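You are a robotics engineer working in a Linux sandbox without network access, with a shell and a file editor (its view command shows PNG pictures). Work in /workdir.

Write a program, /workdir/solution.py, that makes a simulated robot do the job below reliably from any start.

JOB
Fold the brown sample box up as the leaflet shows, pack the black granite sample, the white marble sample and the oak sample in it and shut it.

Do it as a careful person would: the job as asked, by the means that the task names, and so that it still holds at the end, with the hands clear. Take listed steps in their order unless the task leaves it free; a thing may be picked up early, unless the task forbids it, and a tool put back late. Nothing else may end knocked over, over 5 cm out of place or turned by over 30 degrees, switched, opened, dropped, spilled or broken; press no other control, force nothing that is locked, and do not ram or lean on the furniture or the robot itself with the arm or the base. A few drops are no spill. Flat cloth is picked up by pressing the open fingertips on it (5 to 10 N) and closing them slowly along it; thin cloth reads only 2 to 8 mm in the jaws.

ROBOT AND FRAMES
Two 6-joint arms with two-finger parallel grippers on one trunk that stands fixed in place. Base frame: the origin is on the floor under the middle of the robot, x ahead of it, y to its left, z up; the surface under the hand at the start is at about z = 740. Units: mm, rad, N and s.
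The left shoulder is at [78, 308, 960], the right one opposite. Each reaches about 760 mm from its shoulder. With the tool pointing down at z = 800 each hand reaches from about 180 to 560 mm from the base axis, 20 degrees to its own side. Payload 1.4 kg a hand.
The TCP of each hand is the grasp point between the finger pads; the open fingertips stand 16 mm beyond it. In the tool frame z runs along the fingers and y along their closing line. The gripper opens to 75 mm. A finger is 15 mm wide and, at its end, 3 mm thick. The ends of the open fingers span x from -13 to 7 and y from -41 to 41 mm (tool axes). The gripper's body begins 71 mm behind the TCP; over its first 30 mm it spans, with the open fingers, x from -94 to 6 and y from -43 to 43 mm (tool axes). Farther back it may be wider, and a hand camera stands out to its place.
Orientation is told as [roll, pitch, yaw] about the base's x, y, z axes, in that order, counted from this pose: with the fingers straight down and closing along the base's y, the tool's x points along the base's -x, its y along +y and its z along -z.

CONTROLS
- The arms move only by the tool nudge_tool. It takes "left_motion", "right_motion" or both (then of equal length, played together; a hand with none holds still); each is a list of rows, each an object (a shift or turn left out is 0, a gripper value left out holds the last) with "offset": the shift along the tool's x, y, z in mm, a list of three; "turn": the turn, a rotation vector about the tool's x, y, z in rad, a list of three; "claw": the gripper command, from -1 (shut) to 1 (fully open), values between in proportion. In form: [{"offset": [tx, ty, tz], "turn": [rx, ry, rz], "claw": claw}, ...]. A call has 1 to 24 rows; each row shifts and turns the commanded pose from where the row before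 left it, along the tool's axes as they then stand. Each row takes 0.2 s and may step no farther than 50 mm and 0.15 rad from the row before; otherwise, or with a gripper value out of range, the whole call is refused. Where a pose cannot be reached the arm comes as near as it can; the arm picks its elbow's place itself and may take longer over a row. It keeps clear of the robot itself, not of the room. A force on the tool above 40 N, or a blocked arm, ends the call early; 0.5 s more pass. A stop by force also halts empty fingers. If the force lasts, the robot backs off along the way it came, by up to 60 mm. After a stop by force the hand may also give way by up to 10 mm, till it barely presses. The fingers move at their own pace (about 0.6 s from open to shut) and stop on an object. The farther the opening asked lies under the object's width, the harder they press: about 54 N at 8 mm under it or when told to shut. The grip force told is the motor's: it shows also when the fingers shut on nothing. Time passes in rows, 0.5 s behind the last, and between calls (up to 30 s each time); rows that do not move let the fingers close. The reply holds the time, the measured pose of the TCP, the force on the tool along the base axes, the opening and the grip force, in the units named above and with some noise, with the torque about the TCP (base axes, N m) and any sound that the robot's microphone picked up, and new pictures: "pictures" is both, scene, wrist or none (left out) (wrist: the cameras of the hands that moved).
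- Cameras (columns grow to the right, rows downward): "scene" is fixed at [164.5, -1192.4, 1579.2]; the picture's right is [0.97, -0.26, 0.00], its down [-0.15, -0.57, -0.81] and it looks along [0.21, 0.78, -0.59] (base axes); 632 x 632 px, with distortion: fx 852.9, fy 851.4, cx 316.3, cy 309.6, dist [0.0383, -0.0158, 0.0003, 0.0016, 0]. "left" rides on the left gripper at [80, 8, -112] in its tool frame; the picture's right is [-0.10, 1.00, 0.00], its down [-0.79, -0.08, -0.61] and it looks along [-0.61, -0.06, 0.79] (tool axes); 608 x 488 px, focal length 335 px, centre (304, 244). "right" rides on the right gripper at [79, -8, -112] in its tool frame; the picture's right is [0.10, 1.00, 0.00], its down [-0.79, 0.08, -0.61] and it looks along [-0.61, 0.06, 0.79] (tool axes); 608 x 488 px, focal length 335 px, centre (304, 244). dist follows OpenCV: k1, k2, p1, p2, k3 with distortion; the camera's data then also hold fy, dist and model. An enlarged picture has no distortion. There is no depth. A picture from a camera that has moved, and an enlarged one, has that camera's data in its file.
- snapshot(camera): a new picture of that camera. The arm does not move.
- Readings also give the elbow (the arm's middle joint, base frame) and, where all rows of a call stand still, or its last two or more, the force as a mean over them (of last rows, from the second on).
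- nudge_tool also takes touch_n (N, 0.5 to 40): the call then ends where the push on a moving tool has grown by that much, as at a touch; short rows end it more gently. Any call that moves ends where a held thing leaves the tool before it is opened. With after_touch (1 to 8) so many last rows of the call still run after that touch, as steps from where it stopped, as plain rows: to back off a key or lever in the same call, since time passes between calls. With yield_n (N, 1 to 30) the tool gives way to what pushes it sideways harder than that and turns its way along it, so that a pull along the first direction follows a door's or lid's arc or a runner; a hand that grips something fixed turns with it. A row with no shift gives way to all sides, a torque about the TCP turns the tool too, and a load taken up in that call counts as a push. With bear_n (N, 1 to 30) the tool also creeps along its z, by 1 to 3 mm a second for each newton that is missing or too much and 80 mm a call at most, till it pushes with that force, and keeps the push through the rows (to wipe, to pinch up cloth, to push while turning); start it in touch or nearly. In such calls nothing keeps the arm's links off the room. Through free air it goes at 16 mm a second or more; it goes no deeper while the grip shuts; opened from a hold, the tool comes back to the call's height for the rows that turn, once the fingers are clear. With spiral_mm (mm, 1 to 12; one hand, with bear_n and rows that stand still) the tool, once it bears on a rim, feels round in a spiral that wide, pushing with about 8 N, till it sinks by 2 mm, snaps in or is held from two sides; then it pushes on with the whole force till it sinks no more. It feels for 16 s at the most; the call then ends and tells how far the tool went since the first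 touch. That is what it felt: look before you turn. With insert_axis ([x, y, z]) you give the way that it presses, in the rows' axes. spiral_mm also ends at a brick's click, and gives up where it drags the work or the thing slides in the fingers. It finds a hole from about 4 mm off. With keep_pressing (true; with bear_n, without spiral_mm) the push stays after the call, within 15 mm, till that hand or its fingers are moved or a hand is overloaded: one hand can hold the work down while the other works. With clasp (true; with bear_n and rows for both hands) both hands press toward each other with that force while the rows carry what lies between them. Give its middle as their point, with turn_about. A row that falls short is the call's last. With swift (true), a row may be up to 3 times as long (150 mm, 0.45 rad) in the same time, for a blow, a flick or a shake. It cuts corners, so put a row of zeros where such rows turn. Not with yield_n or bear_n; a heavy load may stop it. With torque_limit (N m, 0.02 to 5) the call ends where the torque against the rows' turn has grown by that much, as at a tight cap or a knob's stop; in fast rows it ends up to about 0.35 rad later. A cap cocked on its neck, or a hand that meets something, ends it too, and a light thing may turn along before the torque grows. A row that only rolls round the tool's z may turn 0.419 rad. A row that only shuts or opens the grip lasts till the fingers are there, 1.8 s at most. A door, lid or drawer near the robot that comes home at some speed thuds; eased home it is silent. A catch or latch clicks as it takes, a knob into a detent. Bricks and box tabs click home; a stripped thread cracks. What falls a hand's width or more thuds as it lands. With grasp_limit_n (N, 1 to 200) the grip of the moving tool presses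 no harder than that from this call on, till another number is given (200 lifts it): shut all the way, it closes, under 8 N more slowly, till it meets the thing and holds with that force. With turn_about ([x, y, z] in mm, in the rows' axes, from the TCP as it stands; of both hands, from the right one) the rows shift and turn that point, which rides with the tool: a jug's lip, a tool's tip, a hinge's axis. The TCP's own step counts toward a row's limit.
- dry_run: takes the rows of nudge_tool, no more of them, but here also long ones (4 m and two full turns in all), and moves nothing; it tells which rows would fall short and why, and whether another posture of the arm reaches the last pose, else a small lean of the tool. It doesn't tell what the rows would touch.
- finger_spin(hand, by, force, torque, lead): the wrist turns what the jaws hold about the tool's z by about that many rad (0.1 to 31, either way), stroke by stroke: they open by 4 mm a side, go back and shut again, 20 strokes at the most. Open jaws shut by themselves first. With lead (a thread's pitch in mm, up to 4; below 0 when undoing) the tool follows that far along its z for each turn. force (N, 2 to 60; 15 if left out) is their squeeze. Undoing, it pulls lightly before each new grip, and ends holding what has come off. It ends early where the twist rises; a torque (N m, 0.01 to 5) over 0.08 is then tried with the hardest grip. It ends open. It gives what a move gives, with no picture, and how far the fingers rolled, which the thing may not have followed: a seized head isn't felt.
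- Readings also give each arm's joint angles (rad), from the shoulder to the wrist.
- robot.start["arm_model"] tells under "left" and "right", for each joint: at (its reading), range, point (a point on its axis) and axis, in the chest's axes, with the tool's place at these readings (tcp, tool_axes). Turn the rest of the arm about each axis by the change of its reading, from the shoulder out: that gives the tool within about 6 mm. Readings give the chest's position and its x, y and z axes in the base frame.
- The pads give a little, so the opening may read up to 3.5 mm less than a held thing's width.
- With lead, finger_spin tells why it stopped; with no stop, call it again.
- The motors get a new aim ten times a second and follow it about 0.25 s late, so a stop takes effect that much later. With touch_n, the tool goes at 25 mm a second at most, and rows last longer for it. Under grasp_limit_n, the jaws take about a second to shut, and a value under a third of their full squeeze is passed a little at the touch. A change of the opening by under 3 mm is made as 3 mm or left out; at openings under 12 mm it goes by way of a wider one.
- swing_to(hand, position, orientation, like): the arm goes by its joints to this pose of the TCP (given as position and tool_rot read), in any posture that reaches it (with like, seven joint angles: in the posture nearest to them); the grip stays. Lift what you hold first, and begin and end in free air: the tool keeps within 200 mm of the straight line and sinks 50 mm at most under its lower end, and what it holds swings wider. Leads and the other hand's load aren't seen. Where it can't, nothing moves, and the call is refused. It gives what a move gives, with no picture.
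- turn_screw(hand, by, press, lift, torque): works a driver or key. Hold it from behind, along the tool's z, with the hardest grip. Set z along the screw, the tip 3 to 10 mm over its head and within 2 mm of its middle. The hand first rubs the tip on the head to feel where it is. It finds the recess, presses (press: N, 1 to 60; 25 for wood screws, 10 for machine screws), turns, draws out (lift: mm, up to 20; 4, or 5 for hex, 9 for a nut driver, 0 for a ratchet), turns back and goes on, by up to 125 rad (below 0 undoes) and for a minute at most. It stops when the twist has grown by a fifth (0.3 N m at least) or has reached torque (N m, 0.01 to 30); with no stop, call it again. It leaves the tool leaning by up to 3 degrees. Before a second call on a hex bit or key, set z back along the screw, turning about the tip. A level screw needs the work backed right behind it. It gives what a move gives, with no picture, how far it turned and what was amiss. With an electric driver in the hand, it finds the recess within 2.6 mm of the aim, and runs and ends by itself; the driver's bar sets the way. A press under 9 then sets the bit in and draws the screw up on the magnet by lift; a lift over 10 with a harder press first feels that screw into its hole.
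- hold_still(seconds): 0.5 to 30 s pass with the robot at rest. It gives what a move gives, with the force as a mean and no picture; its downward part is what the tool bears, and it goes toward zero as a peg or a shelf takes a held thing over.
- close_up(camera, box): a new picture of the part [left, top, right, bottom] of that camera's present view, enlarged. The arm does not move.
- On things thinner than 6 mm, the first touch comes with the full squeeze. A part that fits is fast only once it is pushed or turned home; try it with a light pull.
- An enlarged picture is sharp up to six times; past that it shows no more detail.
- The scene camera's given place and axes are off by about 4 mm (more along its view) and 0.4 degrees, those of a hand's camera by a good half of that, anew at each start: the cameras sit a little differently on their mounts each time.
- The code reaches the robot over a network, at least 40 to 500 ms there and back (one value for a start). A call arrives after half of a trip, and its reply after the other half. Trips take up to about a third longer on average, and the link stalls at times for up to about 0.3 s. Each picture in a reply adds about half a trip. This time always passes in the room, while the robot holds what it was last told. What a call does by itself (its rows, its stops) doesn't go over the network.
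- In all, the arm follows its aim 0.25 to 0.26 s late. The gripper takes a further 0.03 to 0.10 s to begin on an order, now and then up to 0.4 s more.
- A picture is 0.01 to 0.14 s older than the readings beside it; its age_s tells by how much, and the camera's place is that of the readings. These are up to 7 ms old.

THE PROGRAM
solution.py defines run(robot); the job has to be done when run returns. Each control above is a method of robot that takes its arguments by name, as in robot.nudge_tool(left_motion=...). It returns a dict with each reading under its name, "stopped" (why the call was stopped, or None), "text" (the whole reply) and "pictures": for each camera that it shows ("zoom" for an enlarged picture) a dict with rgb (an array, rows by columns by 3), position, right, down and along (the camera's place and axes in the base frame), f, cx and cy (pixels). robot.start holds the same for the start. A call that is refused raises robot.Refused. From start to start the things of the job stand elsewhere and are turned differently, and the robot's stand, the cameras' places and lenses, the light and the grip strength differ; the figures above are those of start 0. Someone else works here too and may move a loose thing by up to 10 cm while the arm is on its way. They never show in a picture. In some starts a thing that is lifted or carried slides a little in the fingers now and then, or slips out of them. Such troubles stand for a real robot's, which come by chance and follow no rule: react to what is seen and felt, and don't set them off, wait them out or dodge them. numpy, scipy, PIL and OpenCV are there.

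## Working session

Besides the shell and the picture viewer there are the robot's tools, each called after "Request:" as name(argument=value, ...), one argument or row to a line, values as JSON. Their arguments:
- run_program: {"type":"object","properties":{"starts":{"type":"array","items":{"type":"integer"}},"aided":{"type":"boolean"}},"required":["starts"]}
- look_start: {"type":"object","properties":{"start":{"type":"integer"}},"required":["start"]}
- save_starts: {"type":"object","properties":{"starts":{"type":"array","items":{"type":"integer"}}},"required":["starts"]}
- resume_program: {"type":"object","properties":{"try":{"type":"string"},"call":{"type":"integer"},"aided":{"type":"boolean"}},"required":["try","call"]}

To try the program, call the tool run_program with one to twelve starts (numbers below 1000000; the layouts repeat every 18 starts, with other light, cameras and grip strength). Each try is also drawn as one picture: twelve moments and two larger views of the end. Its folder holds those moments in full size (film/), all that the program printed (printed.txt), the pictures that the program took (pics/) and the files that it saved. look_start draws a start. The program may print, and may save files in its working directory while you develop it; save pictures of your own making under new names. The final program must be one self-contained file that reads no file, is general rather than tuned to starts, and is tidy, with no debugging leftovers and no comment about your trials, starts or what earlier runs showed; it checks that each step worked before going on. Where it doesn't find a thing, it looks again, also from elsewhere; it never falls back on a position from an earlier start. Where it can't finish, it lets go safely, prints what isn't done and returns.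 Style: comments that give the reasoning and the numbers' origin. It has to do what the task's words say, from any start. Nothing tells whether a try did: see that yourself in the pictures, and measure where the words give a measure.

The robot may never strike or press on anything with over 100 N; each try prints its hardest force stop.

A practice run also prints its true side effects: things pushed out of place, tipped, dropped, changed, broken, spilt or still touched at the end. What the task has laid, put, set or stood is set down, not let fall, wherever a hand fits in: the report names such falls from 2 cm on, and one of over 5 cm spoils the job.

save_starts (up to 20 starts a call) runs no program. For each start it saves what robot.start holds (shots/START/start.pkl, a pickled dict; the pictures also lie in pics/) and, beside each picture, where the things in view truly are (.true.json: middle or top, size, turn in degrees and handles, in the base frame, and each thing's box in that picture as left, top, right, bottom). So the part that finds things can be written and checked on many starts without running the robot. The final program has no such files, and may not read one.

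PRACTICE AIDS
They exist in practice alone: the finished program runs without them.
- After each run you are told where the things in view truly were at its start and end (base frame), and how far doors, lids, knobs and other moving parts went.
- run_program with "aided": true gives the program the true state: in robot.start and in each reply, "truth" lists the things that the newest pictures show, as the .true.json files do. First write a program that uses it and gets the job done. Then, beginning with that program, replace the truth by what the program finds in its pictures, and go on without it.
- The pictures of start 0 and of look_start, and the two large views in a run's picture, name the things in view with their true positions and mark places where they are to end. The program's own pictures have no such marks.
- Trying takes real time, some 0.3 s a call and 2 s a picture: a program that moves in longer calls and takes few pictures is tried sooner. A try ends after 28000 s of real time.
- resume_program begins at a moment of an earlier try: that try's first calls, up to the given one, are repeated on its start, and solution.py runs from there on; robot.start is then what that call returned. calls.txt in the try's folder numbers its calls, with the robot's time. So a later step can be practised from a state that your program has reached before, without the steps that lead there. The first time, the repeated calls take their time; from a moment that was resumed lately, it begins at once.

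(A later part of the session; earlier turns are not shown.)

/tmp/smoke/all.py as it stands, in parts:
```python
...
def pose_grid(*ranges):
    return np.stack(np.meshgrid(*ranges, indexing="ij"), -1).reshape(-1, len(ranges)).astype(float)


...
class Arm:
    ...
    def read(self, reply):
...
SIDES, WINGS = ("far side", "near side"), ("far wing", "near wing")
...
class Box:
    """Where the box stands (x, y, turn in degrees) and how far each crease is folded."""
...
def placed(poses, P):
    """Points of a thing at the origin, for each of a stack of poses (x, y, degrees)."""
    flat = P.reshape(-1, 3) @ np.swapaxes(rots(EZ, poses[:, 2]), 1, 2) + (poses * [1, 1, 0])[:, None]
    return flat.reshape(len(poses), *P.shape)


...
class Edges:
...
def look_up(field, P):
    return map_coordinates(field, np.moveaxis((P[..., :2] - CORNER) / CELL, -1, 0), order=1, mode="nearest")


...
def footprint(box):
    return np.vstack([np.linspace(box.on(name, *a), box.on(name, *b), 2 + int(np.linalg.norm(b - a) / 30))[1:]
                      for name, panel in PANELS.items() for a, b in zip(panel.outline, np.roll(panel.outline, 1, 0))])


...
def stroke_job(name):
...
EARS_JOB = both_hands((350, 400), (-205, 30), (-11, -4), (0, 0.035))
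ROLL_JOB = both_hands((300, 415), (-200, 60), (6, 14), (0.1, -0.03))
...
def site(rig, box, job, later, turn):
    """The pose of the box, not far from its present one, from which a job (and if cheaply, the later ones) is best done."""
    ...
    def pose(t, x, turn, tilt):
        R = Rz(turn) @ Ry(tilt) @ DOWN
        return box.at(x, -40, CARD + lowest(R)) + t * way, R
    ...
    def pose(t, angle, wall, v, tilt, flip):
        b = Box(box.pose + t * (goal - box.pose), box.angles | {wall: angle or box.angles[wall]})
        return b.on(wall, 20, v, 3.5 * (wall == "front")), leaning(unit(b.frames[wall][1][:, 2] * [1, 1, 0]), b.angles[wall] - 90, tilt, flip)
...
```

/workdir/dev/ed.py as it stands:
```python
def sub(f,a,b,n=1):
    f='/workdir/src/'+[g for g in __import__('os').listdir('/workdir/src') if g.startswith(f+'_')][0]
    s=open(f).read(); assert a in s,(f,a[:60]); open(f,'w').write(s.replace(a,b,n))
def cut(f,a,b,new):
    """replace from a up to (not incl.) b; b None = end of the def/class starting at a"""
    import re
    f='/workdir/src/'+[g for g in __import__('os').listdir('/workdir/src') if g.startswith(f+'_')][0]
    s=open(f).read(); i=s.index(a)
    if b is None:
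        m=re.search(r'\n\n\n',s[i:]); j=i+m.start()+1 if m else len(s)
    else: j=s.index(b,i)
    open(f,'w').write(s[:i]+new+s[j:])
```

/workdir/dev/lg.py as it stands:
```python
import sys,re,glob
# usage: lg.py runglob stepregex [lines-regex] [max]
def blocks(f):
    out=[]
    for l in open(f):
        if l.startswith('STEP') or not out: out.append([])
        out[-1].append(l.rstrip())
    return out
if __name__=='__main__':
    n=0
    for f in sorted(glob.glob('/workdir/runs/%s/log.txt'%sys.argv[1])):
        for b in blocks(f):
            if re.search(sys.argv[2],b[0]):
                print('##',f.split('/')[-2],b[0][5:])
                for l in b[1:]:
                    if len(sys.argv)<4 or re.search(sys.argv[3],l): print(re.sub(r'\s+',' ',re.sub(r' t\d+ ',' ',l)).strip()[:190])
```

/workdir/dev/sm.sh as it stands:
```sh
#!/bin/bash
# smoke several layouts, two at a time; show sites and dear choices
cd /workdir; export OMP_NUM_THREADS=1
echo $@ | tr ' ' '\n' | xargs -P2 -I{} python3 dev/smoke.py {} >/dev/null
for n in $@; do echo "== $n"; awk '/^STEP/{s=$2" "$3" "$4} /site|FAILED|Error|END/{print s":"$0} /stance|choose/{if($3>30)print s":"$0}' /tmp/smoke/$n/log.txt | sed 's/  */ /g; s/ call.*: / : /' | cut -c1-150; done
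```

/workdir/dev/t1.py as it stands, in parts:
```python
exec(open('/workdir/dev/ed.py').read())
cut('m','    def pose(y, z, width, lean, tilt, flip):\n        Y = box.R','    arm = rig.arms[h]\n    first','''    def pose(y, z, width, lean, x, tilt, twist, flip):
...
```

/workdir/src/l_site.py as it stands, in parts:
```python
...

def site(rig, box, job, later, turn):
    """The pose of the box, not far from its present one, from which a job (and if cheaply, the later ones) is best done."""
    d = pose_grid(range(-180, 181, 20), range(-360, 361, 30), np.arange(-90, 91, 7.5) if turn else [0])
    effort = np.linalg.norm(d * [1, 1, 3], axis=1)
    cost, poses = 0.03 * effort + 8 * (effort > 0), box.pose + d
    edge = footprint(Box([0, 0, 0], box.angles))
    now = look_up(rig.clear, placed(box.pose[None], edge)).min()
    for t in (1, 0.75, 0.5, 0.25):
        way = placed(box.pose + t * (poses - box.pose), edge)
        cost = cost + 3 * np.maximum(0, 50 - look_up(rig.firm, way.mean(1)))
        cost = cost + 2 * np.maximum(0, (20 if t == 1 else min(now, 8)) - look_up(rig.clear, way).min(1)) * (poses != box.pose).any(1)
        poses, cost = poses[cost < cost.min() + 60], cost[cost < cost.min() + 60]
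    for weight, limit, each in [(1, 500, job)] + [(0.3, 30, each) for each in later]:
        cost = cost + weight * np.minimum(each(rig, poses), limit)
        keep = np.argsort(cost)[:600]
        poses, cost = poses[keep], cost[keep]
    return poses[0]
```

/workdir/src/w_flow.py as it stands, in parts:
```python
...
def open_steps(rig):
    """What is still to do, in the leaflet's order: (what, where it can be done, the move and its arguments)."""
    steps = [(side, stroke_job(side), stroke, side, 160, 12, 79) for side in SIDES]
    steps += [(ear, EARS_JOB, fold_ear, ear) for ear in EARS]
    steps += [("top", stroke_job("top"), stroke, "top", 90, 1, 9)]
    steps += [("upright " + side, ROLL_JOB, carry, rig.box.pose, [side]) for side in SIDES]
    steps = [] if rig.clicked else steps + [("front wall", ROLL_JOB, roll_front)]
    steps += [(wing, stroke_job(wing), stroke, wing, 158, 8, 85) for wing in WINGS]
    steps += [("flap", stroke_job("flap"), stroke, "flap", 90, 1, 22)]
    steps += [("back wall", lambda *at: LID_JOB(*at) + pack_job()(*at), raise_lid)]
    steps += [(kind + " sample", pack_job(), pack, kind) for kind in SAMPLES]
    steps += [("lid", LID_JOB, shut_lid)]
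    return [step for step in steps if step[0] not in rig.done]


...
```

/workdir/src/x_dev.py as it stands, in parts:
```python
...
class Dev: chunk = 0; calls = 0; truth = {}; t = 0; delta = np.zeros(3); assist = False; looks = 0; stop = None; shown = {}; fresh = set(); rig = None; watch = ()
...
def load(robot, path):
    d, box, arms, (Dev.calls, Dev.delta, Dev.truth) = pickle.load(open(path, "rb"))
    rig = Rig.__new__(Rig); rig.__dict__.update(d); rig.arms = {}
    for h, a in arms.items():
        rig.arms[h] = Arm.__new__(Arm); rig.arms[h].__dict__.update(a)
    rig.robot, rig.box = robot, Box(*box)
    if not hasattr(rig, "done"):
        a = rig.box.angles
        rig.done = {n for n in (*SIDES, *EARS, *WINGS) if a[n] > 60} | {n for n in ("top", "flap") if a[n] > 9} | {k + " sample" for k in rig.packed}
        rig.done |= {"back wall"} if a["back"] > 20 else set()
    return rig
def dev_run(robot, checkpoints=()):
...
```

```bash
cd /workdir && export OMP_NUM_THREADS=1; cat > /tmp/e3.py <<'EOF'
exec(open('/workdir/dev/ed.py').read())
sub('w','''    steps += [("top", stroke_job("top"), stroke, "top", 90, 1, 9)]
    steps += [("upright " + side, ROLL_JOB, carry, rig.box.pose, [side]) for side in SIDES]
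''','''    steps += [("upright near side", EARS_JOB, carry, rig.box.pose, ["near side"])]
    steps += [("top", stroke_job("top"), stroke, "top", 90, 1, 9)]
    steps += [("upright far side", ROLL_JOB, carry, rig.box.pose, ["far side"])]
''')
EOF
python3 /tmp/e3.py; time dev/sm.sh 8 7 0 6 5 14
```

```text
== 8
near side : site [ 303.3 -209.2 -34.5] [ 363.3 -209.2 -12. ] [125, 0] [13, 0, 95]
far back ear: site [ 362. -212.5 -11.4] [ 362. -182.5 -11.4] [17, 7] [0, 79, 0]
upright far side: site [ 362.2 -181.2 -11.3] [ 322.2 -181.2 11.2] [79, 7] [5, 0, 0]
front wall : stance left 41
far wing : site [ 324.8 -180.6 11.3] [ 284.8 -180.6 18.8] [10, 0] [0, 0, 563]
back wall : site [ 280.3 -180.6 18.5] [320.3 -90.6 3.5] [566, 11] [10, 10, 10]
back wall : site [320.7 -88.2 3.4] [320.7 -88.2 3.4] [11, 11] [10, 10, 10]
lid call 563:END real 47 sim 1079 cpu 46
== 7
near side : site [ 280.7 -181.8 -43.3] [ 280.7 -271.8 -88.3] [376, 0] [353, 0, 391]
far back ear: site [ 277.6 -271.7 -87.7] [ 337.6 -211.7 -12.7] [354, 28] [0, 92, 0]
far back ear: site [ 334.2 -211.6 -13.1] [ 334.2 -211.6 -13.1] [32, 32] [0, 92, 0]
near back ear: site [ 334.8 -212.2 -12.5] [ 334.8 -212.2 -12.5] [32, 32] [0, 92, 0]
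near back ear: stance right 31
far front ear: site [ 332.8 -210.4 -12.3] [ 332.8 -210.4 -12.3] [32, 32] [0, 88, 0]
near front ear: site [ 332.8 -211.2 -12.4] [ 332.8 -211.2 -12.4] [33, 33] [0, 89, 0]
near front ear: stance left 33
upright near side: site [ 332.1 -210.1 -12.5] [ 332.1 -210.1 -12.5] [32, 32] [0, 88, 0]
upright near side: choose right 63 ('near side', -30, 0, -1)
upright far side: site [ 331.2 -209. -12.3] [ 291.2 -209. 10.2] [86, 27] [0, 25, 0]
front wall : site [ 291.9 -208.7 10.3] [ 291.9 -208.7 10.3] [26, 26] [0, 23, 0]
front wall : stance left 48
near wing : site [ 294.2 -207. 10.2] [ 274.2 -117. 25.2] [19, 0] [0, 110, 22]
back wall : site [ 272.1 -118. 24.5] [ 312.1 -118. -5.5] [110, 46] [19, 19, 19]
back wall : site [ 311.4 -118.5 -5.4] [ 311.4 -118.5 -5.4] [47, 47] [19, 19, 19]
back wall : stance right 38
lid call 555:END real 50 sim 1053 cpu 49
== 0
far back ear: site [ 430.5 -253.5 -30.3] [ 390.5 -193.5 -15.3] [122, 8] [0, 101, 0]
far front ear: stance left 58
upright far side: site [ 389.7 -194.2 -14.7] [ 329.7 -194.2 15.3] [100, 8] [0, 0, 0]
front wall : stance left 43
back wall : site [ 330.6 -191.1 14.6] [ 310.6 -101.1 -0.4] [516, 23] [11, 11, 11]
back wall : site [ 311.3 -102. -0.3] [ 311.3 -102. -0.3] [23, 23] [11, 11, 11]
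oak sample : choose left 40 (1, 30, -1, 0)
lid call 513:END real 38 sim 1007 cpu 38
== 6
far back ear: site [ 437.7 -184.5 -32.7] [ 397.7 -214.5 -17.7] [91, 19] [0, 129, 0]
far back ear: site [ 397.5 -216.8 -17.7] [ 397.5 -216.8 -17.7] [21, 21] [0, 131, 0]
near back ear: site [ 398.2 -214.9 -17.7] [ 398.2 -214.9 -17.7] [19, 19] [0, 129, 0]
far front ear: site [ 398.8 -214.5 -18. ] [ 398.8 -214.5 -18. ] [19, 19] [0, 130, 0]
far front ear: stance left 86
near front ear: site [ 399.2 -214.8 -17.8] [ 399.2 -214.8 -17.8] [19, 19] [0, 130, 0]
upright near side: site [ 400.2 -214.2 -17.4] [ 400.2 -214.2 -17.4] [19, 19] [0, 128, 0]
upright far side: site [ 398.8 -212.9 -17.2] [ 338.8 -212.9 12.8] [126, 22] [0, 0, 0]
front wall : site [ 338.9 -212.4 12.9] [ 338.9 -212.4 12.9] [22, 22] [0, 0, 0]
front wall : stance left 47
back wall : site [ 336.5 -209.1 12.5] [336.5 -89.1 -2.5] [520, 18] [10, 10, 10]
back wall : site [336.7 -88.9 -2.7] [336.7 -88.9 -2.7] [19, 19] [10, 10, 10]
lid call 511:END real 42 sim 1006 cpu 42
== 5
near side : site [ 287.9 -106. -37.4] [ 367.9 -136. -7.4] [376, 1] [8, 0, 62]
far back ear: site [ 366.3 -141.9 -6.8] [ 366.3 -141.9 -6.8] [11, 11] [0, 60, 0]
upright far side: site [ 365. -138.8 -7.1] [ 305. -198.8 15.4] [60, 8] [0, 0, 0]
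upright far side: choose right 235 ('near side', 30, 20, -1)
front wall : stance left 36
back wall : site [ 299.9 -199.6 15.6] [319.9 -49.6 8.1] [539, 6] [6, 6, 6]
lid call 521:END real 40 sim 1006 cpu 39
== 14
far side : site [503.6 -65.9 -12. ] [ 363.6 -125.9 -12. ] [500, 0] [0, 3, 0]
upright far side: site [ 358.3 -126.3 -12.5] [358.3 -96.3 10. ] [72, 1] [0, 0, 0]
back wall : site [357.6 -99.3 10.2] [337.6 -9.3 10.2] [87, 0] [0, 0, 0]
oak sample : choose left 40 (1, 30, -1, 0)
lid call 529:END real 43 sim 1015 cpu 42
real	2m16.763s
user	4m10.645s
sys	0m4.855s
```

```bash
cd /workdir && export OMP_NUM_THREADS=1; cat > /tmp/e3.py <<'EOF'
exec(open('/workdir/dev/ed.py').read())
cut('l','def site',None,'''def site(rig, box, job, later, turn):
    """The pose of the box, not far from its present one, from which a job (and if cheaply, the later ones) is best done."""
    edge = footprint(Box([0, 0, 0], box.angles))
    now = look_up(rig.clear, placed(box.pose[None], edge)).min()
    best = np.zeros(3)
    for steps in (pose_grid(range(-180, 181, 20), range(-360, 361, 30), np.arange(-90, 91, 7.5)), pose_grid((-10, 0, 10), range(-20, 21, 10), (-2.5, 0, 2.5))):
        d = best + (steps if turn else steps[steps[:, 2] == 0])
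        cost = 0.03 * np.linalg.norm(d * [1, 1, 3], axis=1) + 8 * d.any(1)
        for t in (1, 0.75, 0.5, 0.25):
            way = placed(box.pose + t * d, edge)
            cost = cost + 3 * np.maximum(0, 50 - look_up(rig.firm, way.mean(1)))
            cost = cost + 2 * np.maximum(0, (15 if t == 1 else min(now, 8)) - look_up(rig.clear, way).min(1)) * d.any(1)
            d, cost = d[cost < cost.min() + 60], cost[cost < cost.min() + 60]
        for weight, limit, each in [(1, 500, job)] + [(0.3, 30, each) for each in later]:
            cost = cost + weight * np.minimum(each(rig, box.pose + d), limit)
            keep = np.argsort(cost)[:600]
            d, cost = d[keep], cost[keep]
        best = d[0]
    return box.pose + best
''')
EOF
python3 /tmp/e3.py; cat > dev/e.py <<'EOF'
def run(robot):
    Dev.assist = True
    def hook(what):
        Dev.chunk = 4 if what in ("front wall", "lid") else 0
        return Dev.rig.tries[what] >= 2 and what in ("front wall", "lid")
    Dev.stop = hook
    dev_run(robot, [("068_start19", 365)])
EOF
python3 - <<'EOF'
s=open('/workdir/src/x_dev.py').read()
s=s.replace('''        rig.done |= {"back wall"}''','''        rig.done |= {"upright " + n for n in SIDES if a[n] > 79}
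        rig.done |= {"back wall"}''')
open('/workdir/src/x_dev.py','w').write(s)
EOF
./mk.sh; dev/sm.sh 6 1
```

```text
== 6
far back ear: site [ 437.7 -184.5 -32.7] [ 397.7 -214.5 -17.7] [91, 19] [0, 129, 0]
far back ear: site [ 397.5 -216.8 -17.7] [ 397.5 -206.8 -15.2] [21, 11] [0, 112, 0]
near back ear: site [ 396.6 -207.4 -15.1] [ 396.6 -207.4 -15.1] [11, 11] [0, 112, 0]
far front ear: site [ 397.6 -206.6 -15.4] [ 397.6 -206.6 -15.4] [10, 10] [0, 112, 0]
far front ear: stance left 250
near front ear: site [ 398.5 -206.4 -15.1] [ 398.5 -206.4 -15.1] [10, 10] [0, 112, 0]
upright far side: site [ 396.9 -204.9 -15.3] [ 346.9 -204.9 12.2] [110, 14] [0, 0, 0]
front wall : site [ 347. -205.4 12.3] [ 347. -205.4 12.3] [14, 14] [0, 1, 0]
front wall : stance left 47
back wall : site [ 344.7 -201.4 12. ] [324.7 -91.4 -0.5] [510, 12] [10, 10, 10]
back wall : site [325.6 -88.8 -0.8] [325.6 -88.8 -0.8] [13, 13] [10, 10, 10]
lid call 536:END real 45 sim 1034 cpu 44
== 1
near side : site [ 378.4 -163.5 32.4] [ 368.4 -173.5 19.9] [14, 0] [96, 0, 7]
far back ear: site [ 365.5 -169.6 19.4] [ 355.5 -109.6 -8.1] [94, 2] [0, 56, 0]
upright far side: site [ 354.7 -108. -8.1] [344.7 -78. 11.9] [55, 0] [0, 0, 0]
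front wall : stance left 33
back wall : site [345. -81.3 12. ] [325. -31.3 9.5] [20, 0] [0, 0, 0]
back wall : stance right 31
black sample : choose left 56 (1, 40, -1, 0)
white sample : choose left 40 (1, 30, -1, 0)
lid call 572:END real 46 sim 1101 cpu 46
```

Request:
resume_program(
  try="068_start19",
  call=365,
  aided=true,
)

```text
start 19: the program ran to its end; ended at 1354 s after 443 calls; force stops 1, the hardest at 40 N; side effects: none; picture: runs/069_start19/film.png
truly, at the start (base frame, mm): brown sample box middle [380.0, -167.0, 741.0], turned -148.0 degrees; black granite sample middle [646.0, 200.0, 762.0], turned 123.0 degrees; brown sample box inside top [381.0, -169.0, 743.0], turned -148.0 degrees; white marble sample middle [572.0, 158.0, 762.0], turned 116.0 degrees; oak sample middle [498.0, 116.0, 762.0], turned 122.0 degrees; brown sample box right side middle [282.0, -228.0, 741.0], turned to 0.0 degrees (shut 90.0, open 0.0); brown sample box right front ear middle [226.0, -137.0, 741.0], turned to -0.0 degrees (shut 90.0, open 0.0); brown sample box front wall middle [325.0, -78.0, 741.0], turned to -0.0 degrees (shut 90.0, open 0.0); brown sample box wall top middle [310.0, -55.0, 741.0], turned to -0.0 degrees (shut 90.0, open 0.0); brown sample box inner wall middle [297.0, -32.0, 741.0], turned to 0.0 degrees (shut 90.0, open 0.0); brown sample box right back ear middle [337.0, -317.0, 741.0], turned to 0.0 degrees (shut 90.0, open 0.0); brown sample box back wall middle [435.0, -257.0, 741.0], turned to -0.0 degrees (shut 90.0, open 0.0); brown sample box left side middle [478.0, -107.0, 741.0], turned to 0.0 degrees (shut 90.0, open 0.0); brown sample box left front ear middle [421.0, -15.0, 741.0], turned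 to -0.0 degrees (shut 90.0, open 0.0); green plug middle [496.0, 494.0, 758.0], turned -176.0 degrees; brown sample box left back ear middle [533.0, -196.0, 741.0], turned to 0.0 degrees (shut 90.0, open 0.0)
truly, at the end (base frame, mm): brown sample box middle [318.0, 84.0, 741.0], turned -176.0 degrees; brown sample box inside top [318.0, 82.0, 743.0], turned -176.0 degrees; brown sample box wall top middle [313.0, 162.0, 789.0], turned to 90.2 degrees (shut 90.0, open 0.0); brown sample box front wall middle [313.0, 165.0, 765.0], turned to 89.4 degrees (shut 90.0, open 0.0); brown sample box inner wall middle [313.0, 158.0, 765.0], turned to 89.2 degrees (shut 90.0, open 0.0); brown sample box lid flap middle [313.0, 154.0, 763.0], turned to 84.5 degrees (shut 90.0, open 0.0); green plug middle [496.0, 494.0, 758.0], turned -176.0 degrees; brown sample box lid middle [319.0, 77.0, 785.0], turned to 94.8 degrees (shut 90.0, open 0.0); brown sample box right side middle [227.0, 78.0, 765.0], turned to 89.6 degrees (shut 90.0, open 0.0); brown sample box right lid wing middle [232.0, 73.0, 767.0], turned to 92.6 degrees (shut 90.0, open 0.0); blue plug middle [535.0, 532.0, 758.0], turned 176.0 degrees; brown sample box left side middle [410.0, 90.0, 765.0], turned to 89.6 degrees (shut 90.0, open 0.0); brown sample box left lid wing middle [406.0, 85.0, 767.0], turned to 88.1 degrees (shut 90.0, open 0.0); brown sample box back wall middle [324.0, 1.0, 765.0], turned to 87.5 degrees (shut 90.0, open 0.0); sample board middle [572.0, 158.0, 746.0], turned 120.0 degrees
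truly, parts that move: brown sample box right side turns from 90 (shut) to 0 (open) degrees: 0 at the start, 0 to 138.2 on the way, 89.6 at the end; brown sample box right front ear turns from 90 (shut) to 0 (open) degrees: -0 at the start, -7.7 to 157.4 on the way, 89.6 at the end; brown sample box front wall turns from 90 (shut) to 0 (open) degrees: -0 at the start, -0.1 to 92.5 on the way, 89.4 at the end; brown sample box wall top turns from 90 (shut) to 0 (open) degrees: -0 at the start, -0.2 to 96.4 on the way, 90.2 at the end; brown sample box inner wall turns from 90 (shut) to 0 (open) degrees: 0 at the start, -0.7 to 108.5 on the way, 89.2 at the end; brown sample box right back ear turns from 90 (shut) to 0 (open) degrees: 0 at the start, -7.7 to 152.6 on the way, 89.4 at the end; brown sample box back wall turns from 90 (shut) to 0 (open) degrees: -0 at the start, -1.2 to 90.5 on the way, 87.5 at the end; brown sample box left side turns from 90 (shut) to 0 (open) degrees: 0 at the start, 0 to 140.1 on the way, 89.6 at the end
DONE
```

```bash
cd /workdir; python3 dev/lg.py '069_start19' '^STEP (front|lid)' | cut -c1-180; grep -E "^STEP|FAILED|END|! " runs/069_start19/log.txt | cut -c1-200
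```

```text
## 069_start19 front wall call 365 t0
site [360.5 -55.8 5.1] [330.5 -55.8 12.6] [11, 0] [0, 0, 0]
choose left 8 ('near side', -30, 0, 1)
367 r(-20,-26,194.0) e(98,289,34) w75.0 g0 F2 top15 fs84 ffe81 fbe84 ns82 nfe88 nbe85
368 r(-12,-138,188.7) e(107,177,29) w75.0 g0 F2
369 r(-45,-236,181.2) e(74,79,21) w75.0 g0 F2
370 r(-103,-302,166.3) e(16,13,6) w75.0 g0 F1
371 r(-119,-314,162.4) e(-1,1,2) w75.0 g0 F1
373 l(-6,374,147.4) e(95,344,72) w40.0 g0 F-1
374 l(14,282,134.1) e(115,252,58) w40.0 g0 F0
375 l(-2,177,113.7) e(99,147,38) w40.0 g0 F-1
376 l(-60,75,87.0) e(42,44,11) w40.0 g0 F-0
377 l(-103,31,72.9) e(-2,1,-3) w40.0 g0 F-0
glance l [-1. 1.3 0.2] 0.91
379 l(-98,33,19.1) e(-4,3,-2) w40.0 g0 F2
380 l(-96,33,17.7) e(-1,3,-4) w2.5 g15 F3 box(-3,-4,-0)^0
381 l(-96,33,17.7) e(-1,3,-4) w2.5 g14 F3 box(-3,-4,-0)^0
382 l(-96,33,17.7) e(-1,3,-4) w2.5 g14 F3 box(-3,-4,-0)^0
383 l(-97,28,21.8) e(25,8,0) w2.5 g14 F-2 back-1 ns91 box(-4,-5,2)^1
384 l(-120,20,21.6) e(2,1,0) w2.5 g14 F-1 box(-27,-5,7)^1
385 l(-120,20,21.6) e(2,1,0) w2.5 g14 F-1 box(-27,-5,7)^1
386 l(-120,20,21.6) e(2,1,0) w2.5 g15 F-2 box(-27,-5,7)^1
387 l(-122,20,21.6) e(1,0,0) w39.7 g0 F-2 ns82 box(-27,-5,7)^0
388 l(-122,17,59.1) e(1,-2,-16) w39.7 g0 F-2 box(-27,-5,7)^0
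389 l(-121,19,71.7) e(1,-1,-3) w39.7 g0 F-3 box(-27,-5,7)^0
392 l(-116,18,145.6) e(-2,-5,-41) w74.7 g0 F-3 box(-27,-5,7)^0
393 l(-115,23,187.0) e(-0,0,1) w74.7 g0 F-3 box(-27,-5,7)^0
look 394 ll [0.87, 0.99] [334.1 -62.2 12.1] ns80 | err [1.4 0.3 0.2] fs-3 ns-3 cpu0.5
## 069_start19 front wall call 394 t678
stance left 40
396 l(-12,99,184.1) e(-42,-346,24) w74.7 g0 F2
397 l(50,190,181.2) e(21,-255,21) w74.7 g0 F1
398 l(73,289,176.5) e(43,-157,17) w74.7 g0 F2
399 l(63,378,170.1) e(33,-67,10) w74.7 g0 F2
400 l(30,445,160.7) e(0,-1,1) w74.7 g0 F2
402 r(-55,-233,119.1) e(-55,-167,43) w59.8 g0 F2
403 r(-9,-129,87.4) e(-9,-63,11) w59.8 g0 F3
404 r(-2,-67,78.3) e(-2,-1,2) w59.8 g0 F3
406 l(68,304,93.1) e(18,116,23) w0.0 g42 F2
407 l(45,192,68.3) e(-5,4,-2) w0.0 g42 F2
408 swing
409 l(50,190,68.8) e(-0,2,-1) w0.0 g42 F1
glance l [-0.2 1.5 0.2] 0.99
411 r(-2,-69,16.7) e(-2,-1,4) w59.8 g0 F3
412 r(-1,-68,14.5) e(-1,-1,1) w59.8 g0 F4
413 r(-0,-69,6.4) e(0,-1,4) w59.8 g0 F6 back0
414 r(-0,-69,6.0) e(0,-1,4) w59.8 g0 F9
415 r(1,-70,6.2) e(1,-2,1) w59.8 g0 F19
416 l(43,195,15.5) e(-7,3,8) w0.0 g41 F2
417 l(46,195,4.4) e(-4,3,-3) w0.0 g42 F3
418 l(52,180,6.2) e(2,110,-13) w0.0 g42 F-2
419 l(52,166,36.4) e(2,96,17) w0.0 g42 F-3 front5 top32 inner8
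420 l(52,159,48.3) e(2,89,29) w39.4 g0 F-4 front21 top41 inner11
421 l(52,123,68.0) e(2,53,49) w49.9 g0 F2 front54 top39 inner10 ffe82
422 l(51,88,71.7) e(1,18,53) w49.9 g0 F3 front80 top34 inner8 fs82 ffe88
423 l(51,66,62.2) e(1,-5,43) w49.9 g0 F3 front92 top41 inner10 ffe101 nfe102
424 l(52,58,58.2) e(2,-12,39) w46.8 g0 F5 top55 inner11 ffe107 nfe109
425 l(53,59,52.8) e(3,-11,34) w41.5 g2 F10 top62 inner15 ffe110 nfe111
426 l(53,61,49.8) e(3,-9,31) w35.6 g8 F13 top57 inner30 fs83
427 l(53,64,49.6) e(3,-6,31) w29.4 g6 F15 top55 inner36 ns84
428 l(54,70,51.5) e(4,5,8) w42.5 g0 F3 top58 inner34 fs84 ffe103 nfe104
429 l(54,70,51.8) e(4,5,6) w42.5 g0 F6
430 l(54,70,51.4) e(4,5,6) w42.5 g0 F9
431 l(54,70,49.2) e(4,5,4) w42.2 g0 F15 top55 inner43 ffe102 nfe102
432 l(53,70,11.7) e(4,5,-31) w42.5 g0 F5 front88 top85 inner64 fs89 ffe89 ns89 nfe89
433 l(20,70,16.6) e(80,-0,6) w27.9 g2 F1 front89 top90 inner61 SLIP
434 l(-14,70,16.8) e(46,0,6) w27.9 g3 F3 r(-1,-71,5.0) e(-1,-2,0) w59.8 g0 F22 top92
435 l(-43,70,12.2) e(17,-0,1) w27.9 g2 F6 r(-1,-71,4.9) e(-1,-2,0) w59.8 g0 F22 top95 inner60
436 l(-43,69,12.6) e(17,-1,2) w27.9 g3 F19
437 l(-44,69,11.0) e(16,-0,1) w28.2 g3 F28 inner58 fs90 ns90
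438 l(-46,71,11.2) e(14,2,1) w36.6 g0 F29 front91 inner56 ffe92 nfe92
439 l(-46,71,11.2) e(14,1,1) w36.6 g0 F29 top96
440 l(-46,71,11.2) e(14,1,1) w36.6 g0 F29
441 l(-53,66,16.6) e(7,-4,1) w36.6 g1 F-2 front88 top91 inner52 ffe90 nfe90
442 l(-54,73,16.0) e(6,-5,1) w20.8 g24 F0 inner70
443 l(-54,73,15.8) e(6,-5,1) w20.5 g22 F0 top90 inner72
444 l(-53,73,16.3) e(7,-5,5) w20.1 g26 F20 top88 inner74
445 l(-54,74,13.7) e(6,-4,4) w19.8 g25 F30
446 l(-54,74,13.7) e(6,-4,4) w18.9 g50 F30 top87 inner76
447 l(-54,74,13.7) e(6,-4,4) w18.9 g50 F30 inner77
448 l(-55,75,13.9) e(5,-3,4) w21.4 g0 F28 fs89 ns89
449 l(-55,75,13.9) e(5,-3,4) w21.4 g0 F29
450 l(-54,74,16.9) e(6,-4,2) w19.5 g9 F-2 inner76
451 l(-54,74,17.1) e(6,-4,2) w18.0 g21 F-0 front89 top82 inner83
452 l(-55,74,17.2) e(5,-4,2) w17.1 g23 F0 top79 inner87
453 l(-54,74,17.7) e(6,-4,7) w17.1 g22 F21
454 l(-56,76,15.7) e(4,-2,6) w17.1 g21 F30
455 l(-55,78,15.2) e(5,0,5) w13.0 g28 F29 top72 inner101
456 l(-55,78,15.2) e(5,0,5) w13.0 g28 F31
457 l(-55,80,15.0) e(5,2,5) w21.4 g0 F30
458 l(-55,80,15.0) e(5,2,5) w21.4 g0 F30
459 l(-55,80,17.4) e(5,2,2) w22.0 g0 F-1
460 l(-54,79,18.0) e(6,1,3) w9.0 g20 F0 inner108
461 l(-54,79,18.2) e(6,1,3) w8.7 g36 F2
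462 l(-54,77,18.7) e(6,-1,8) w8.7 g36 F22
463 l(-55,79,16.2) e(5,1,6) w8.7 g36 F30
464 l(-55,79,14.8) e(5,1,5) w9.6 g5 F29 top91 inner89 ! heard: click, click
465 l(-55,79,14.8) e(5,1,5) w9.6 g6 F29
466 l(-55,87,16.1) e(5,9,6) w33.2 g0 F16 front91 inner88
467 l(-55,88,17.4) e(5,10,7) w33.5 g0 F1
468 l(-53,83,45.2) e(7,6,-30) w33.8 g0 F-3 front89
469 l(-52,82,71.1) e(8,4,-4) w33.8 g0 F-3
470 r(2,-68,31.7) e(2,1,-43) w59.8 g0 F-4
471 r(1,-68,73.2) e(1,1,-2) w59.8 g0 F-5
474 swing
476 l(-0,57,95.7) e(-64,15,-27) w75.0 g0 F0
477 l(63,45,120.1) e(-0,3,-2) w75.0 g0 F0
478 l(63,44,121.4) e(-1,2,-1) w75.0 g0 F0
481 l(70,98,145.3) e(0,-16,-12) w75.0 g0 F-1
482 l(69,115,154.9) e(-1,1,-3) w75.0 g0 F-2
485 l(70,184,131.1) e(1,1,-4) w75.0 g0 F2
486 l(70,184,131.5) e(1,0,-4) w75.0 g0 F2
488 swing
490 r(-42,-37,122.4) e(6,-3,0) w75.0 g0 F-3
491 r(-49,-38,122.0) e(-1,-3,-0) w75.0 g0 F-4
look 492 lrlllr [0.66, 0.9, 0.9, 0.91, 0.98, 0.83] [336.1 -57.5 12.2] | err [2.4 4.9 0.2] top-4 inner4 cpu2.4
## 069_start19 lid call 759 t1283
choose right 0 (0, -1)
choose left 0 (0, 1)
761 l(17,58,73.1) e(17,-101,1) w75.0 g0 F-1
762 l(5,140,71.9) e(5,-19,0) w75.0 g0 F-2
763 l(-0,157,72.0) e(-0,-2,0) w75.0 g0 F-1
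765 r(-39,-266,170.1) e(-39,11,56) w0.0 g38 F-0
766 r(-15,-273,133.4) e(-15,4,19) w0.0 g37 F0
767 r(-0,-277,114.5) e(-0,1,0) w0.0 g37 F1
glance l [ 1.9 0.8 -0.2] 0.96
769 r(-1,-238,93.0) e(-1,-245,10) w0.0 g37 F2 box(-4,-3,-0)^0
770 r(1,-133,169.6) e(1,-140,87) w0.0 g38 F-1 back69 lid8 fbe88 box(-4,-3,-0)^0
771 r(-3,-47,153.0) e(-3,-54,70) w0.0 g37 F1 back90 lid19 nbe90 box(-4,-3,-0)^0
772 r(0,-24,124.7) e(0,-31,42) w0.0 g38 F1 lid37 fbe90 box(-4,-3,-0)^0
773 r(0,-1,99.2) e(0,-9,16) w0.0 g37 F2 lid58 box(-4,-3,-0)^0
774 r(0,6,85.8) e(0,-1,3) w0.0 g37 F3 lid67 box(-4,-3,-0)^0
775 l(0,144,57.0) e(0,1,0) w75.0 g0 F4 box(-4,-3,-0)^0
776 l(-4,128,49.1) e(-3,5,-0) w74.7 g0 F2 r(1,7,85.6) e(1,1,-0) w0.0 g37 F-0 lid68 flap60 box(-4,-3,-0)^0
777 l(-4,125,47.5) e(-3,2,-2) w74.7 g0 F2 r(1,7,85.6) e(1,1,-0) w0.0 g38 F-1 flap64 box(-4,-3,-0)^0
778 l(-3,115,43.6) e(-3,10,-2) w74.7 g0 F2 r(0,6,86.9) e(0,1,-2) w0.0 g38 F-1 back89 flap82 box(-4,-3,-0)^0
779 l(-3,109,42.7) e(-3,4,-3) w74.7 g0 F1 r(-0,5,88.0) e(-0,0,-1) w0.0 g37 F-0 flap90 box(-4,-3,-0)^0
780 l(-3,108,42.7) e(-3,3,-3) w74.7 g0 F-0 r(-0,5,88.5) e(-0,0,-0) w0.0 g38 F1 flap92 box(-4,-3,-0)^0
781 l(-3,108,42.7) e(-2,3,-3) w74.7 g0 F0 r(-0,5,88.4) e(-0,0,-0) w0.0 g37 F1 box(-4,-3,-0)^0
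782 l(-3,107,42.7) e(-3,2,-3) w74.7 g0 F1 r(-1,5,88.6) e(-0,0,-0) w0.0 g38 F1 box(-4,-3,-0)^0
783 l(-3,106,30.5) e(-2,3,1) w74.7 g0 F2 r(0,5,81.7) e(0,-3,2) w0.0 g38 F5 back86 lid75 flap94 box(-4,-3,-0)^0
784 l(-3,106,27.3) e(-2,2,-2) w74.7 g0 F2 r(1,6,80.1) e(1,-2,0) w0.0 g38 F6 lid76 box(-4,-3,-0)^0
785 r(1,10,77.2) e(1,-0,4) w0.0 g38 F9 back90 lid73 flap102 box(-4,-3,-0)^0
786 r(1,9,62.0) e(1,-2,-10) w0.0 g37 F6 back87 lid86 flap101 box(-4,-3,-0)^0
787 l(3,113,47.5) e(4,-35,-21) w75.0 g0 F-3 r(2,13,47.2) e(2,-1,-1) w0.0 g38 F5 lid95 flap85 box(-3,1,-0)^0
788 l(-2,148,65.7) e(-0,0,-2) w75.0 g0 F-2 r(1,13,46.2) e(2,-1,-2) w0.0 g37 F10 back88 box(-3,1,-0)^0
789 l(-5,148,66.5) e(-4,0,-2) w75.0 g0 F-3 r(1,13,46.1) e(1,-1,-3) w0.0 g38 F9 box(-3,1,-0)^0
790 hold_ r(2,14,46.3) e(2,-0,-2) w0.0 g38 F9 box(-3,1,-0)^0
791 r(-1,12,58.8) e(-1,97,-121) w0.0 g38 F-4 box(-3,1,-0)^0
792 r(2,6,91.2) e(2,91,-89) w0.0 g37 F-2 box(-3,1,-0)^0
793 r(5,-53,171.9) e(5,32,-8) w0.0 g37 F-2 box(-3,1,-0)^0
794 r(3,-85,177.2) e(3,-0,-3) w0.0 g38 F0 box(-3,1,-0)^0
795 r(-1,-159,156.5) e(-1,1,-3) w0.0 g38 F-1 box(-3,1,-0)^0
796 r(-1,-159,157.4) e(-1,1,-2) w0.0 g37 F-2 box(-3,1,-0)^0
798 l(1,147,73.9) e(2,-0,-1) w75.0 g0 F-4 box(-3,1,-0)^0
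800 l(-4,69,159.4) e(19,24,-19) w75.0 g0 F-2 box(-3,1,-0)^0
801 l(-22,46,178.1) e(1,1,0) w75.0 g0 F-3 box(-3,1,-0)^0
look 802 ll [0.98, 0.94] [327.6 79.2 3. ] back85 lid92 flap92 | err [1.9 4.6 0.1] lid-3 flap7 nbe-3 fbe-5 cpu1.8
804 l(1,176,160.5) e(43,-127,0) w75.0 g0 F0 box(-2,-5,-0)^0
805 l(-40,299,157.7) e(2,-5,-2) w75.0 g0 F1 box(-2,-5,-0)^0
807 r(-2,-321,151.9) e(80,135,-8) w0.0 g38 F-0 box(-2,-5,-0)^0
808 r(-81,-455,158.8) e(1,1,-1) w0.0 g38 F1 box(-2,-5,-0)^0
DONE
END real 1425 sim 1354 cpu 29
STEP front wall call 365 t0
STEP front wall call 394 t678
     464 t777  l(-55,79,14.8) e(5,1,5) w9.6 g5 F29 top91 inner89 ! heard: click, click
STEP far wing call 492 t804
STEP far wing call 508 t834
STEP far wing call 521 t857
STEP far wing call 536 t887
STEP near wing call 550 t916
STEP near wing call 563 t942
STEP near wing call 576 t967
STEP flap call 592 t999
STEP flap call 605 t1022
STEP back wall call 618 t1043
STEP back wall call 639 t1071
     655 t1104  r(-6,-283,6.3) e(-5,-243,-167) w0.0 g0 F2  ! stopped in row 10 (right hand): the force on the tool passed its limit at 40 N (the readings are from after th
  FAILED Failed('the move was cut short') ['do_step', 'raise_lid', 'play']
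STEP back wall call 675 t1128
STEP back wall call 697 t1162
STEP black sample call 722 t1216
STEP white sample call 734 t1238
STEP oak sample call 747 t1262
STEP lid call 759 t1283
END real 1425 sim 1354 cpu 29
```

View /workdir/runs/069_start19/film.png

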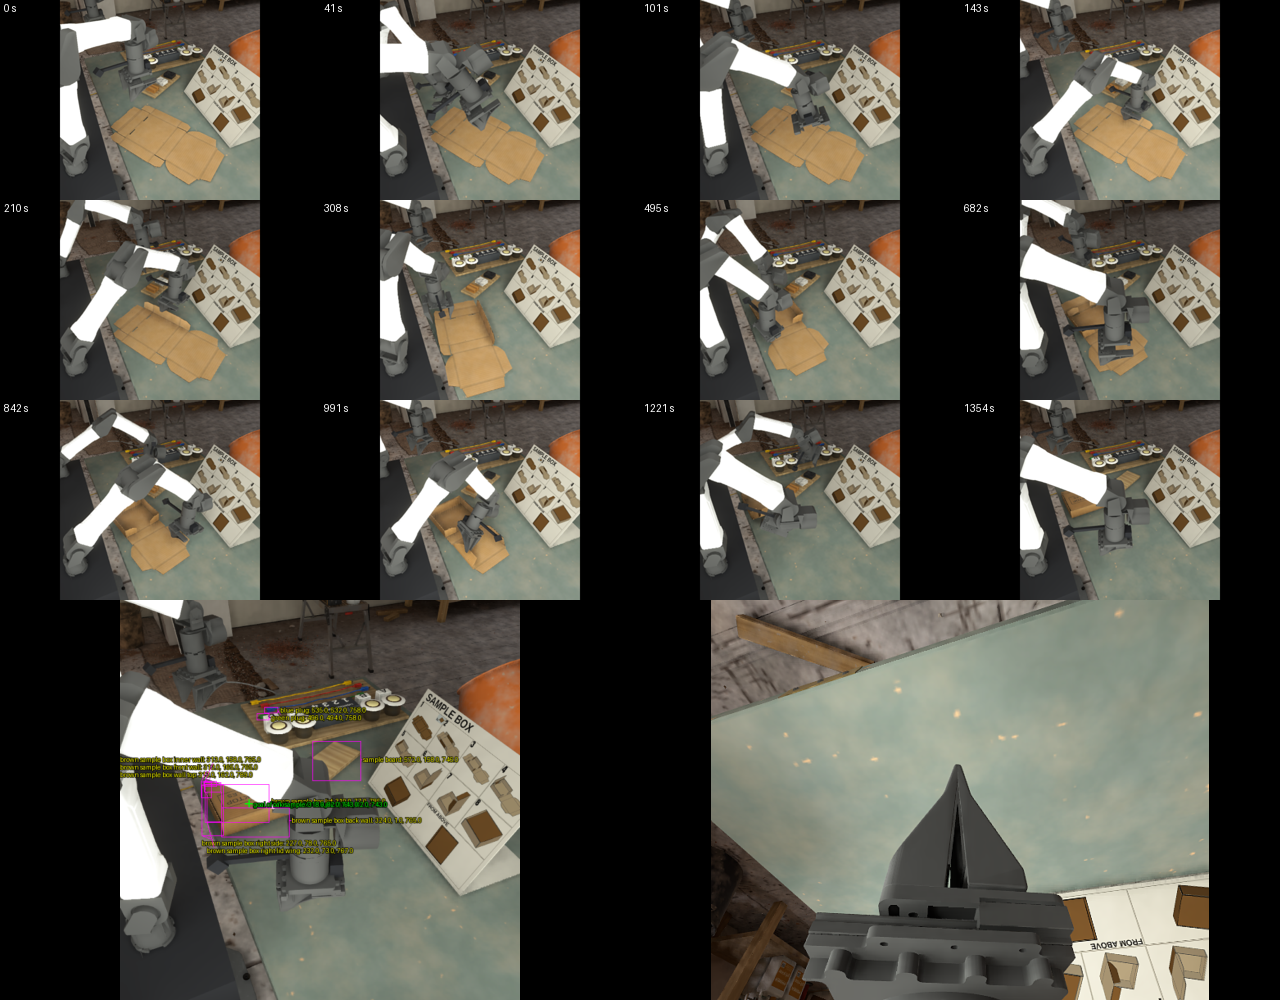

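```bash
cd /workdir && for n in 19 21 27; do python3 dev/lg.py "068_start$n" '^STEP front' | grep -A14 "glance l" | grep -v "^[0-9]* r(" | cut -c1-150 | head -13; echo; done; python3 dev/lg.py '069_start19' '^STEP back' | cut -c1-170 | sed -n '14,100p'
```

```text
glance l [-0.4 0.1 0.1] 0.97
376 l(-51,194,5.3) e(-3,2,-2) w0.0 g42 F2
377 l(-49,120,76.2) e(-1,44,50) w59.5 g0 F2 front67 top34 inner7 fs82 ffe85 box(-2,-2,-0)^1
378 l(-46,73,32.6) e(2,-3,7) w36.3 g0 F7 front90 top87 inner41 fs89 ffe93 ns89 nfe93
379 l(-46,76,29.4) e(2,-1,3) w40.6 g1 F5 front88 top97 inner40 ffe90 nfe90
380 l(-48,74,30.2) e(-0,-2,15) w17.1 g10 F8 inner62
381 l(-47,75,35.7) e(1,-3,4) w14.6 g38 F-0 top89 inner73 back2 box(-2,-2,-0)^2
382 l(-48,75,31.6) e(0,-3,3) w13.9 g54 F15 top84 inner80 back-0
383 l(-48,74,31.9) e(0,-4,4) w13.3 g31 F26 top82 inner85
384 l(-47,76,30.9) e(1,-2,3) w20.1 g0 F2 ! stopped in row 2 (left hand): the force on the tool passed its limit at 49 N (the readings are from after t
FAILED Failed('the move was cut short') ['do_step', 'roll_front', 'press', 'play']
385 l(-49,74,30.2) e(-1,-3,2) w40.3 g0 F-1 top79 inner60
--

glance l [-1.2 -1.2 -0. ] 0.65
FAILED Moved() ['do_step', 'carry', 'glance']
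## 068_start21 front wall call 321 t592
site [367.7 19.7 -13.9] [347.7 19.7 1.1] [43, 0] [0, 0, 0]
choose left 0 ('near side', -30, 0, 1)
325 l(-97,30,75.8) e(-3,0,-0) w39.7 g0 F2
glance l [-0.5 0.3 -0. ] 0.82
327 l(-100,32,20.0) e(-5,1,-1) w39.7 g0 F3
328 l(-96,28,19.4) e(-1,-2,-2) w2.7 g12 F3
329 l(-117,0,19.8) e(1,1,-1) w2.7 g12 F2 box(-19,-3,15)^0
330 l(-117,0,19.8) e(1,1,-1) w39.7 g0 F0 box(-19,-3,15)^0
331 l(-117,-1,74.3) e(2,-0,-1) w39.7 g0 F-3 box(-19,-3,15)^0
334 l(-141,2,166.1) e(2,3,0) w74.7 g0 F-3 box(-19,-3,15)^0

glance l [-2.6 0.9 0.1] 0.89
395 l(-51,192,4.9) e(-3,0,-2) w0.0 g44 F2
396 l(-46,122,77.4) e(2,46,51) w59.7 g0 F3 front56 top46 inner8 back3 box(1,-1,1)^3
397 l(-45,68,38.6) e(4,-8,13) w36.5 g1 F8 front91 top85 inner24 back-0 fs90 ffe97 ns92 nfe103
398 l(-46,69,39.6) e(2,-6,7) w39.5 g1 F6
399 l(-46,69,39.7) e(2,-5,6) w39.9 g1 F8
400 l(-46,69,38.1) e(2,-4,4) w39.9 g2 F12 inner27 nfe101
401 l(-48,79,11.0) e(-0,5,-21) w39.9 g2 F7 front89 top97 inner61 ffe90 ns91 nfe90
402 l(-48,76,15.8) e(-0,0,1) w16.3 g0 F-1 top70 inner108 ns88 SLIP
403 l(-45,76,20.2) e(3,0,5) w16.3 g0 F6 r(-5,-100,2.9) e(0,-1,-1) w59.7 g0 F18
404 l(-45,79,21.9) e(3,1,-0) w10.6 g10 F-1 inner107
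405 l(-45,79,20.4) e(4,1,1) w10.3 g10 F19

638 r(-36,-79,157.0) e(-2,-3,-3) w75.0 g0 F-1 box(0,36,-4)^0
look 639 lrllr [0.99, 0.97, 0.89, 0.94, 0.99] [332.4 -24.2 9. ] | err [1.8 2.2 0.1] flap-3 cpu1.8
## 069_start19 back wall call 639 t1071
stance right 32
641 l(28,20,73.0) e(-2,-0,-3) w60.1 g0 F3
643 r(-3,-311,73.7) e(-2,-1,-0) w49.9 g0 F1
glance r [-0.3 -2. 0.2] 0.84
645 l(28,22,11.5) e(-3,0,-2) w60.1 g0 F3
646 l(30,21,6.0) e(-1,-1,4) w60.1 g0 F5
647 l(31,21,6.7) e(1,0,2) w59.8 g0 F13
648 r(-3,-309,18.6) e(-3,1,1) w49.9 g0 F3
649 r(-2,-287,13.9) e(-2,1,0) w2.5 g27 F1 flap61
650 r(-2,-280,15.4) e(-2,1,-0) w2.5 g27 F-2 flap94
651 r(1,-194,175.6) e(1,-1,-3) w2.5 g26 F-4 lid13 flap47 fbe86
652 r(-3,-276,78.6) e(-3,-2,-5) w2.5 g26 F0 lid1 flap52 fbe85
653 r(-2,-276,79.5) e(-2,-1,-4) w45.3 g0 F0 flap50
654 r(-2,-290,121.5) e(5,-3,1) w45.3 g0 F-3 back16
655 r(-6,-283,6.3) e(-5,-243,-167) w0.0 g0 F2 ! stopped in row 10 (right hand): the force on the tool passed its limit at 40 N (the readings are from after th
FAILED Failed('the move was cut short') ['do_step', 'raise_lid', 'play']
656 l(31,20,6.2) e(1,-0,1) w75.0 g0 F-3
657 l(32,20,75.2) e(3,-0,0) w75.0 g0 F-3
658 r(-9,-281,8.7) e(-1,2,3) w19.8 g0 F5
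659 r(-8,-286,68.7) e(-1,-2,-6) w20.1 g0 F-3
662 swing box(-4,-1,-1)^0
664 l(-6,110,144.6) e(-1,2,1) w75.0 g0 F-0 box(-4,-1,-1)^0
666 swing box(-4,-1,-1)^0
668 r(-32,-158,121.7) e(-1,-1,-3) w75.0 g0 F-3 lid-1 box(-0,119,-5)^0
671 l(-18,102,212.7) e(1,2,-1) w75.0 g0 F-4 back13 box(-0,119,-5)^0
674 l(-18,49,121.1) e(1,2,-3) w75.0 g0 F2 box(-0,119,-5)^0
look 675 lrlrll [0.43, 0.59, 0.66, 0.3, 0.19, 0.18] [327.7 -22.2 7.4] | err [ 15. -113.8 3.5] flap-11 back-13 cpu6.4
## 069_start19 back wall call 675 t1128
site [312.7 91.6 3.9] [322.7 71.6 3.9] [24, 0] [0, 0, 0]
choose left 0 ('front', -30, 0, -1)
677 l(16,23,91.5) e(-14,-55,15) w40.0 g0 F1
678 l(27,78,75.3) e(-3,-1,-1) w40.0 g0 F2
glance l [ 1.4 2. -0.1] 0.98
680 l(24,79,21.3) e(-6,0,-0) w40.0 g0 F3
681 l(26,77,19.3) e(-3,-1,-2) w9.0 g25 F1 inner90 box(-2,-3,0)^0
682 l(36,58,20.5) e(-1,2,-1) w9.0 g24 F1 box(8,-22,0)^0
683 l(36,57,20.4) e(-1,2,-1) w40.0 g0 F1 box(8,-22,0)^0
684 l(41,55,75.1) e(4,-1,0) w40.0 g0 F-3 box(8,-22,0)^0
687 l(-3,35,170.3) e(-1,-0,-1) w75.0 g0 F-0 box(8,-22,0)^0
690 r(14,-204,160.0) e(-2,1,-1) w75.0 g0 F-3 box(8,-22,0)^0
693 l(48,53,178.1) e(-2,-0,-2) w75.0 g0 F-0 box(8,-22,0)^0
696 l(54,40,83.0) e(-3,-1,-3) w75.0 g0 F2 box(8,-22,0)^0
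look 697 llrll [0.87, 0.74, 0.98, 0.87, 0.84] [328.1 73. 3.6] | err [ 4.4 0.4 -0.3] cpu2.0
## 069_start19 back wall call 697 t1162
stance right 24
699 l(28,77,108.8) e(28,57,33) w60.1 g0 F-1 box(-4,-0,0)^0
700 l(-0,22,75.6) e(-0,2,-1) w60.1 g0 F-1 box(-4,-0,0)^0
702 r(-4,-309,72.0) e(-4,2,-2) w49.9 g0 F-1 box(-4,-0,0)^0
glance r [-1. -1. 0.2] 0.89
704 l(1,23,12.3) e(-0,2,-1) w60.1 g0 F4 box(-3,1,0)^0
705 l(1,22,6.3) e(-0,1,4) w60.1 g0 F8 box(-3,1,0)^0
706 l(2,23,6.4) e(1,0,1) w60.1 g0 F16 box(-3,1,0)^0
707 r(-7,-308,17.8) e(-6,3,-0) w49.9 g0 F3 lid-4 flap48 box(-3,1,0)^0
708 r(-2,-286,14.5) e(-2,3,1) w2.2 g46 F3 flap60 box(-3,-1,-1)^0
709 r(-2,-280,15.4) e(-2,1,-0) w2.8 g13 F2 flap93 box(-3,-1,-1)^0
710 r(-1,-192,173.3) e(-1,1,-6) w2.5 g14 F-4 lid10 flap46 fbe86
711 r(-3,-271,83.0) e(-3,4,-0) w2.8 g14 F2 lid1 flap48 fbe85 box(-3,-1,-1)^0
712 r(-3,-271,82.3) e(-3,3,-1) w45.3 g0 F2 lid-0 box(-3,-1,-1)^0
713 r(1,-288,122.1) e(8,0,2) w45.3 g0 F-3 back17 box(-3,-1,-1)^0
714 r(0,-108,177.2) e(0,-69,4) w0.0 g38 F-1 lid11 box(-3,-1,-1)^0
715 r(-1,-44,172.0) e(-1,-4,-1) w0.0 g38 F-2 back90 lid17 box(-3,-1,-1)^0
716 r(0,-233,99.0) e(-4,-1,-2) w0.0 g38 F3 lid5 box(-3,-1,-1)^0
717 r(7,-277,108.9) e(2,1,-2) w0.0 g39 F-1 box(-3,-1,-1)^0
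718 l(4,20,75.6) e(3,-2,1) w60.1 g0 F-3 box(-3,-1,-1)^0
721 r(-62,-260,199.4) e(-2,-1,-3) w74.7 g0 F0 back40 box(-3,-1,-1)^0
look 722 lr [0.95, 0.95] [327.1 72.5 3.4] back38 lid6 flap52 | err [3.5 1.9 0.5] flap5 cpu0.7
```

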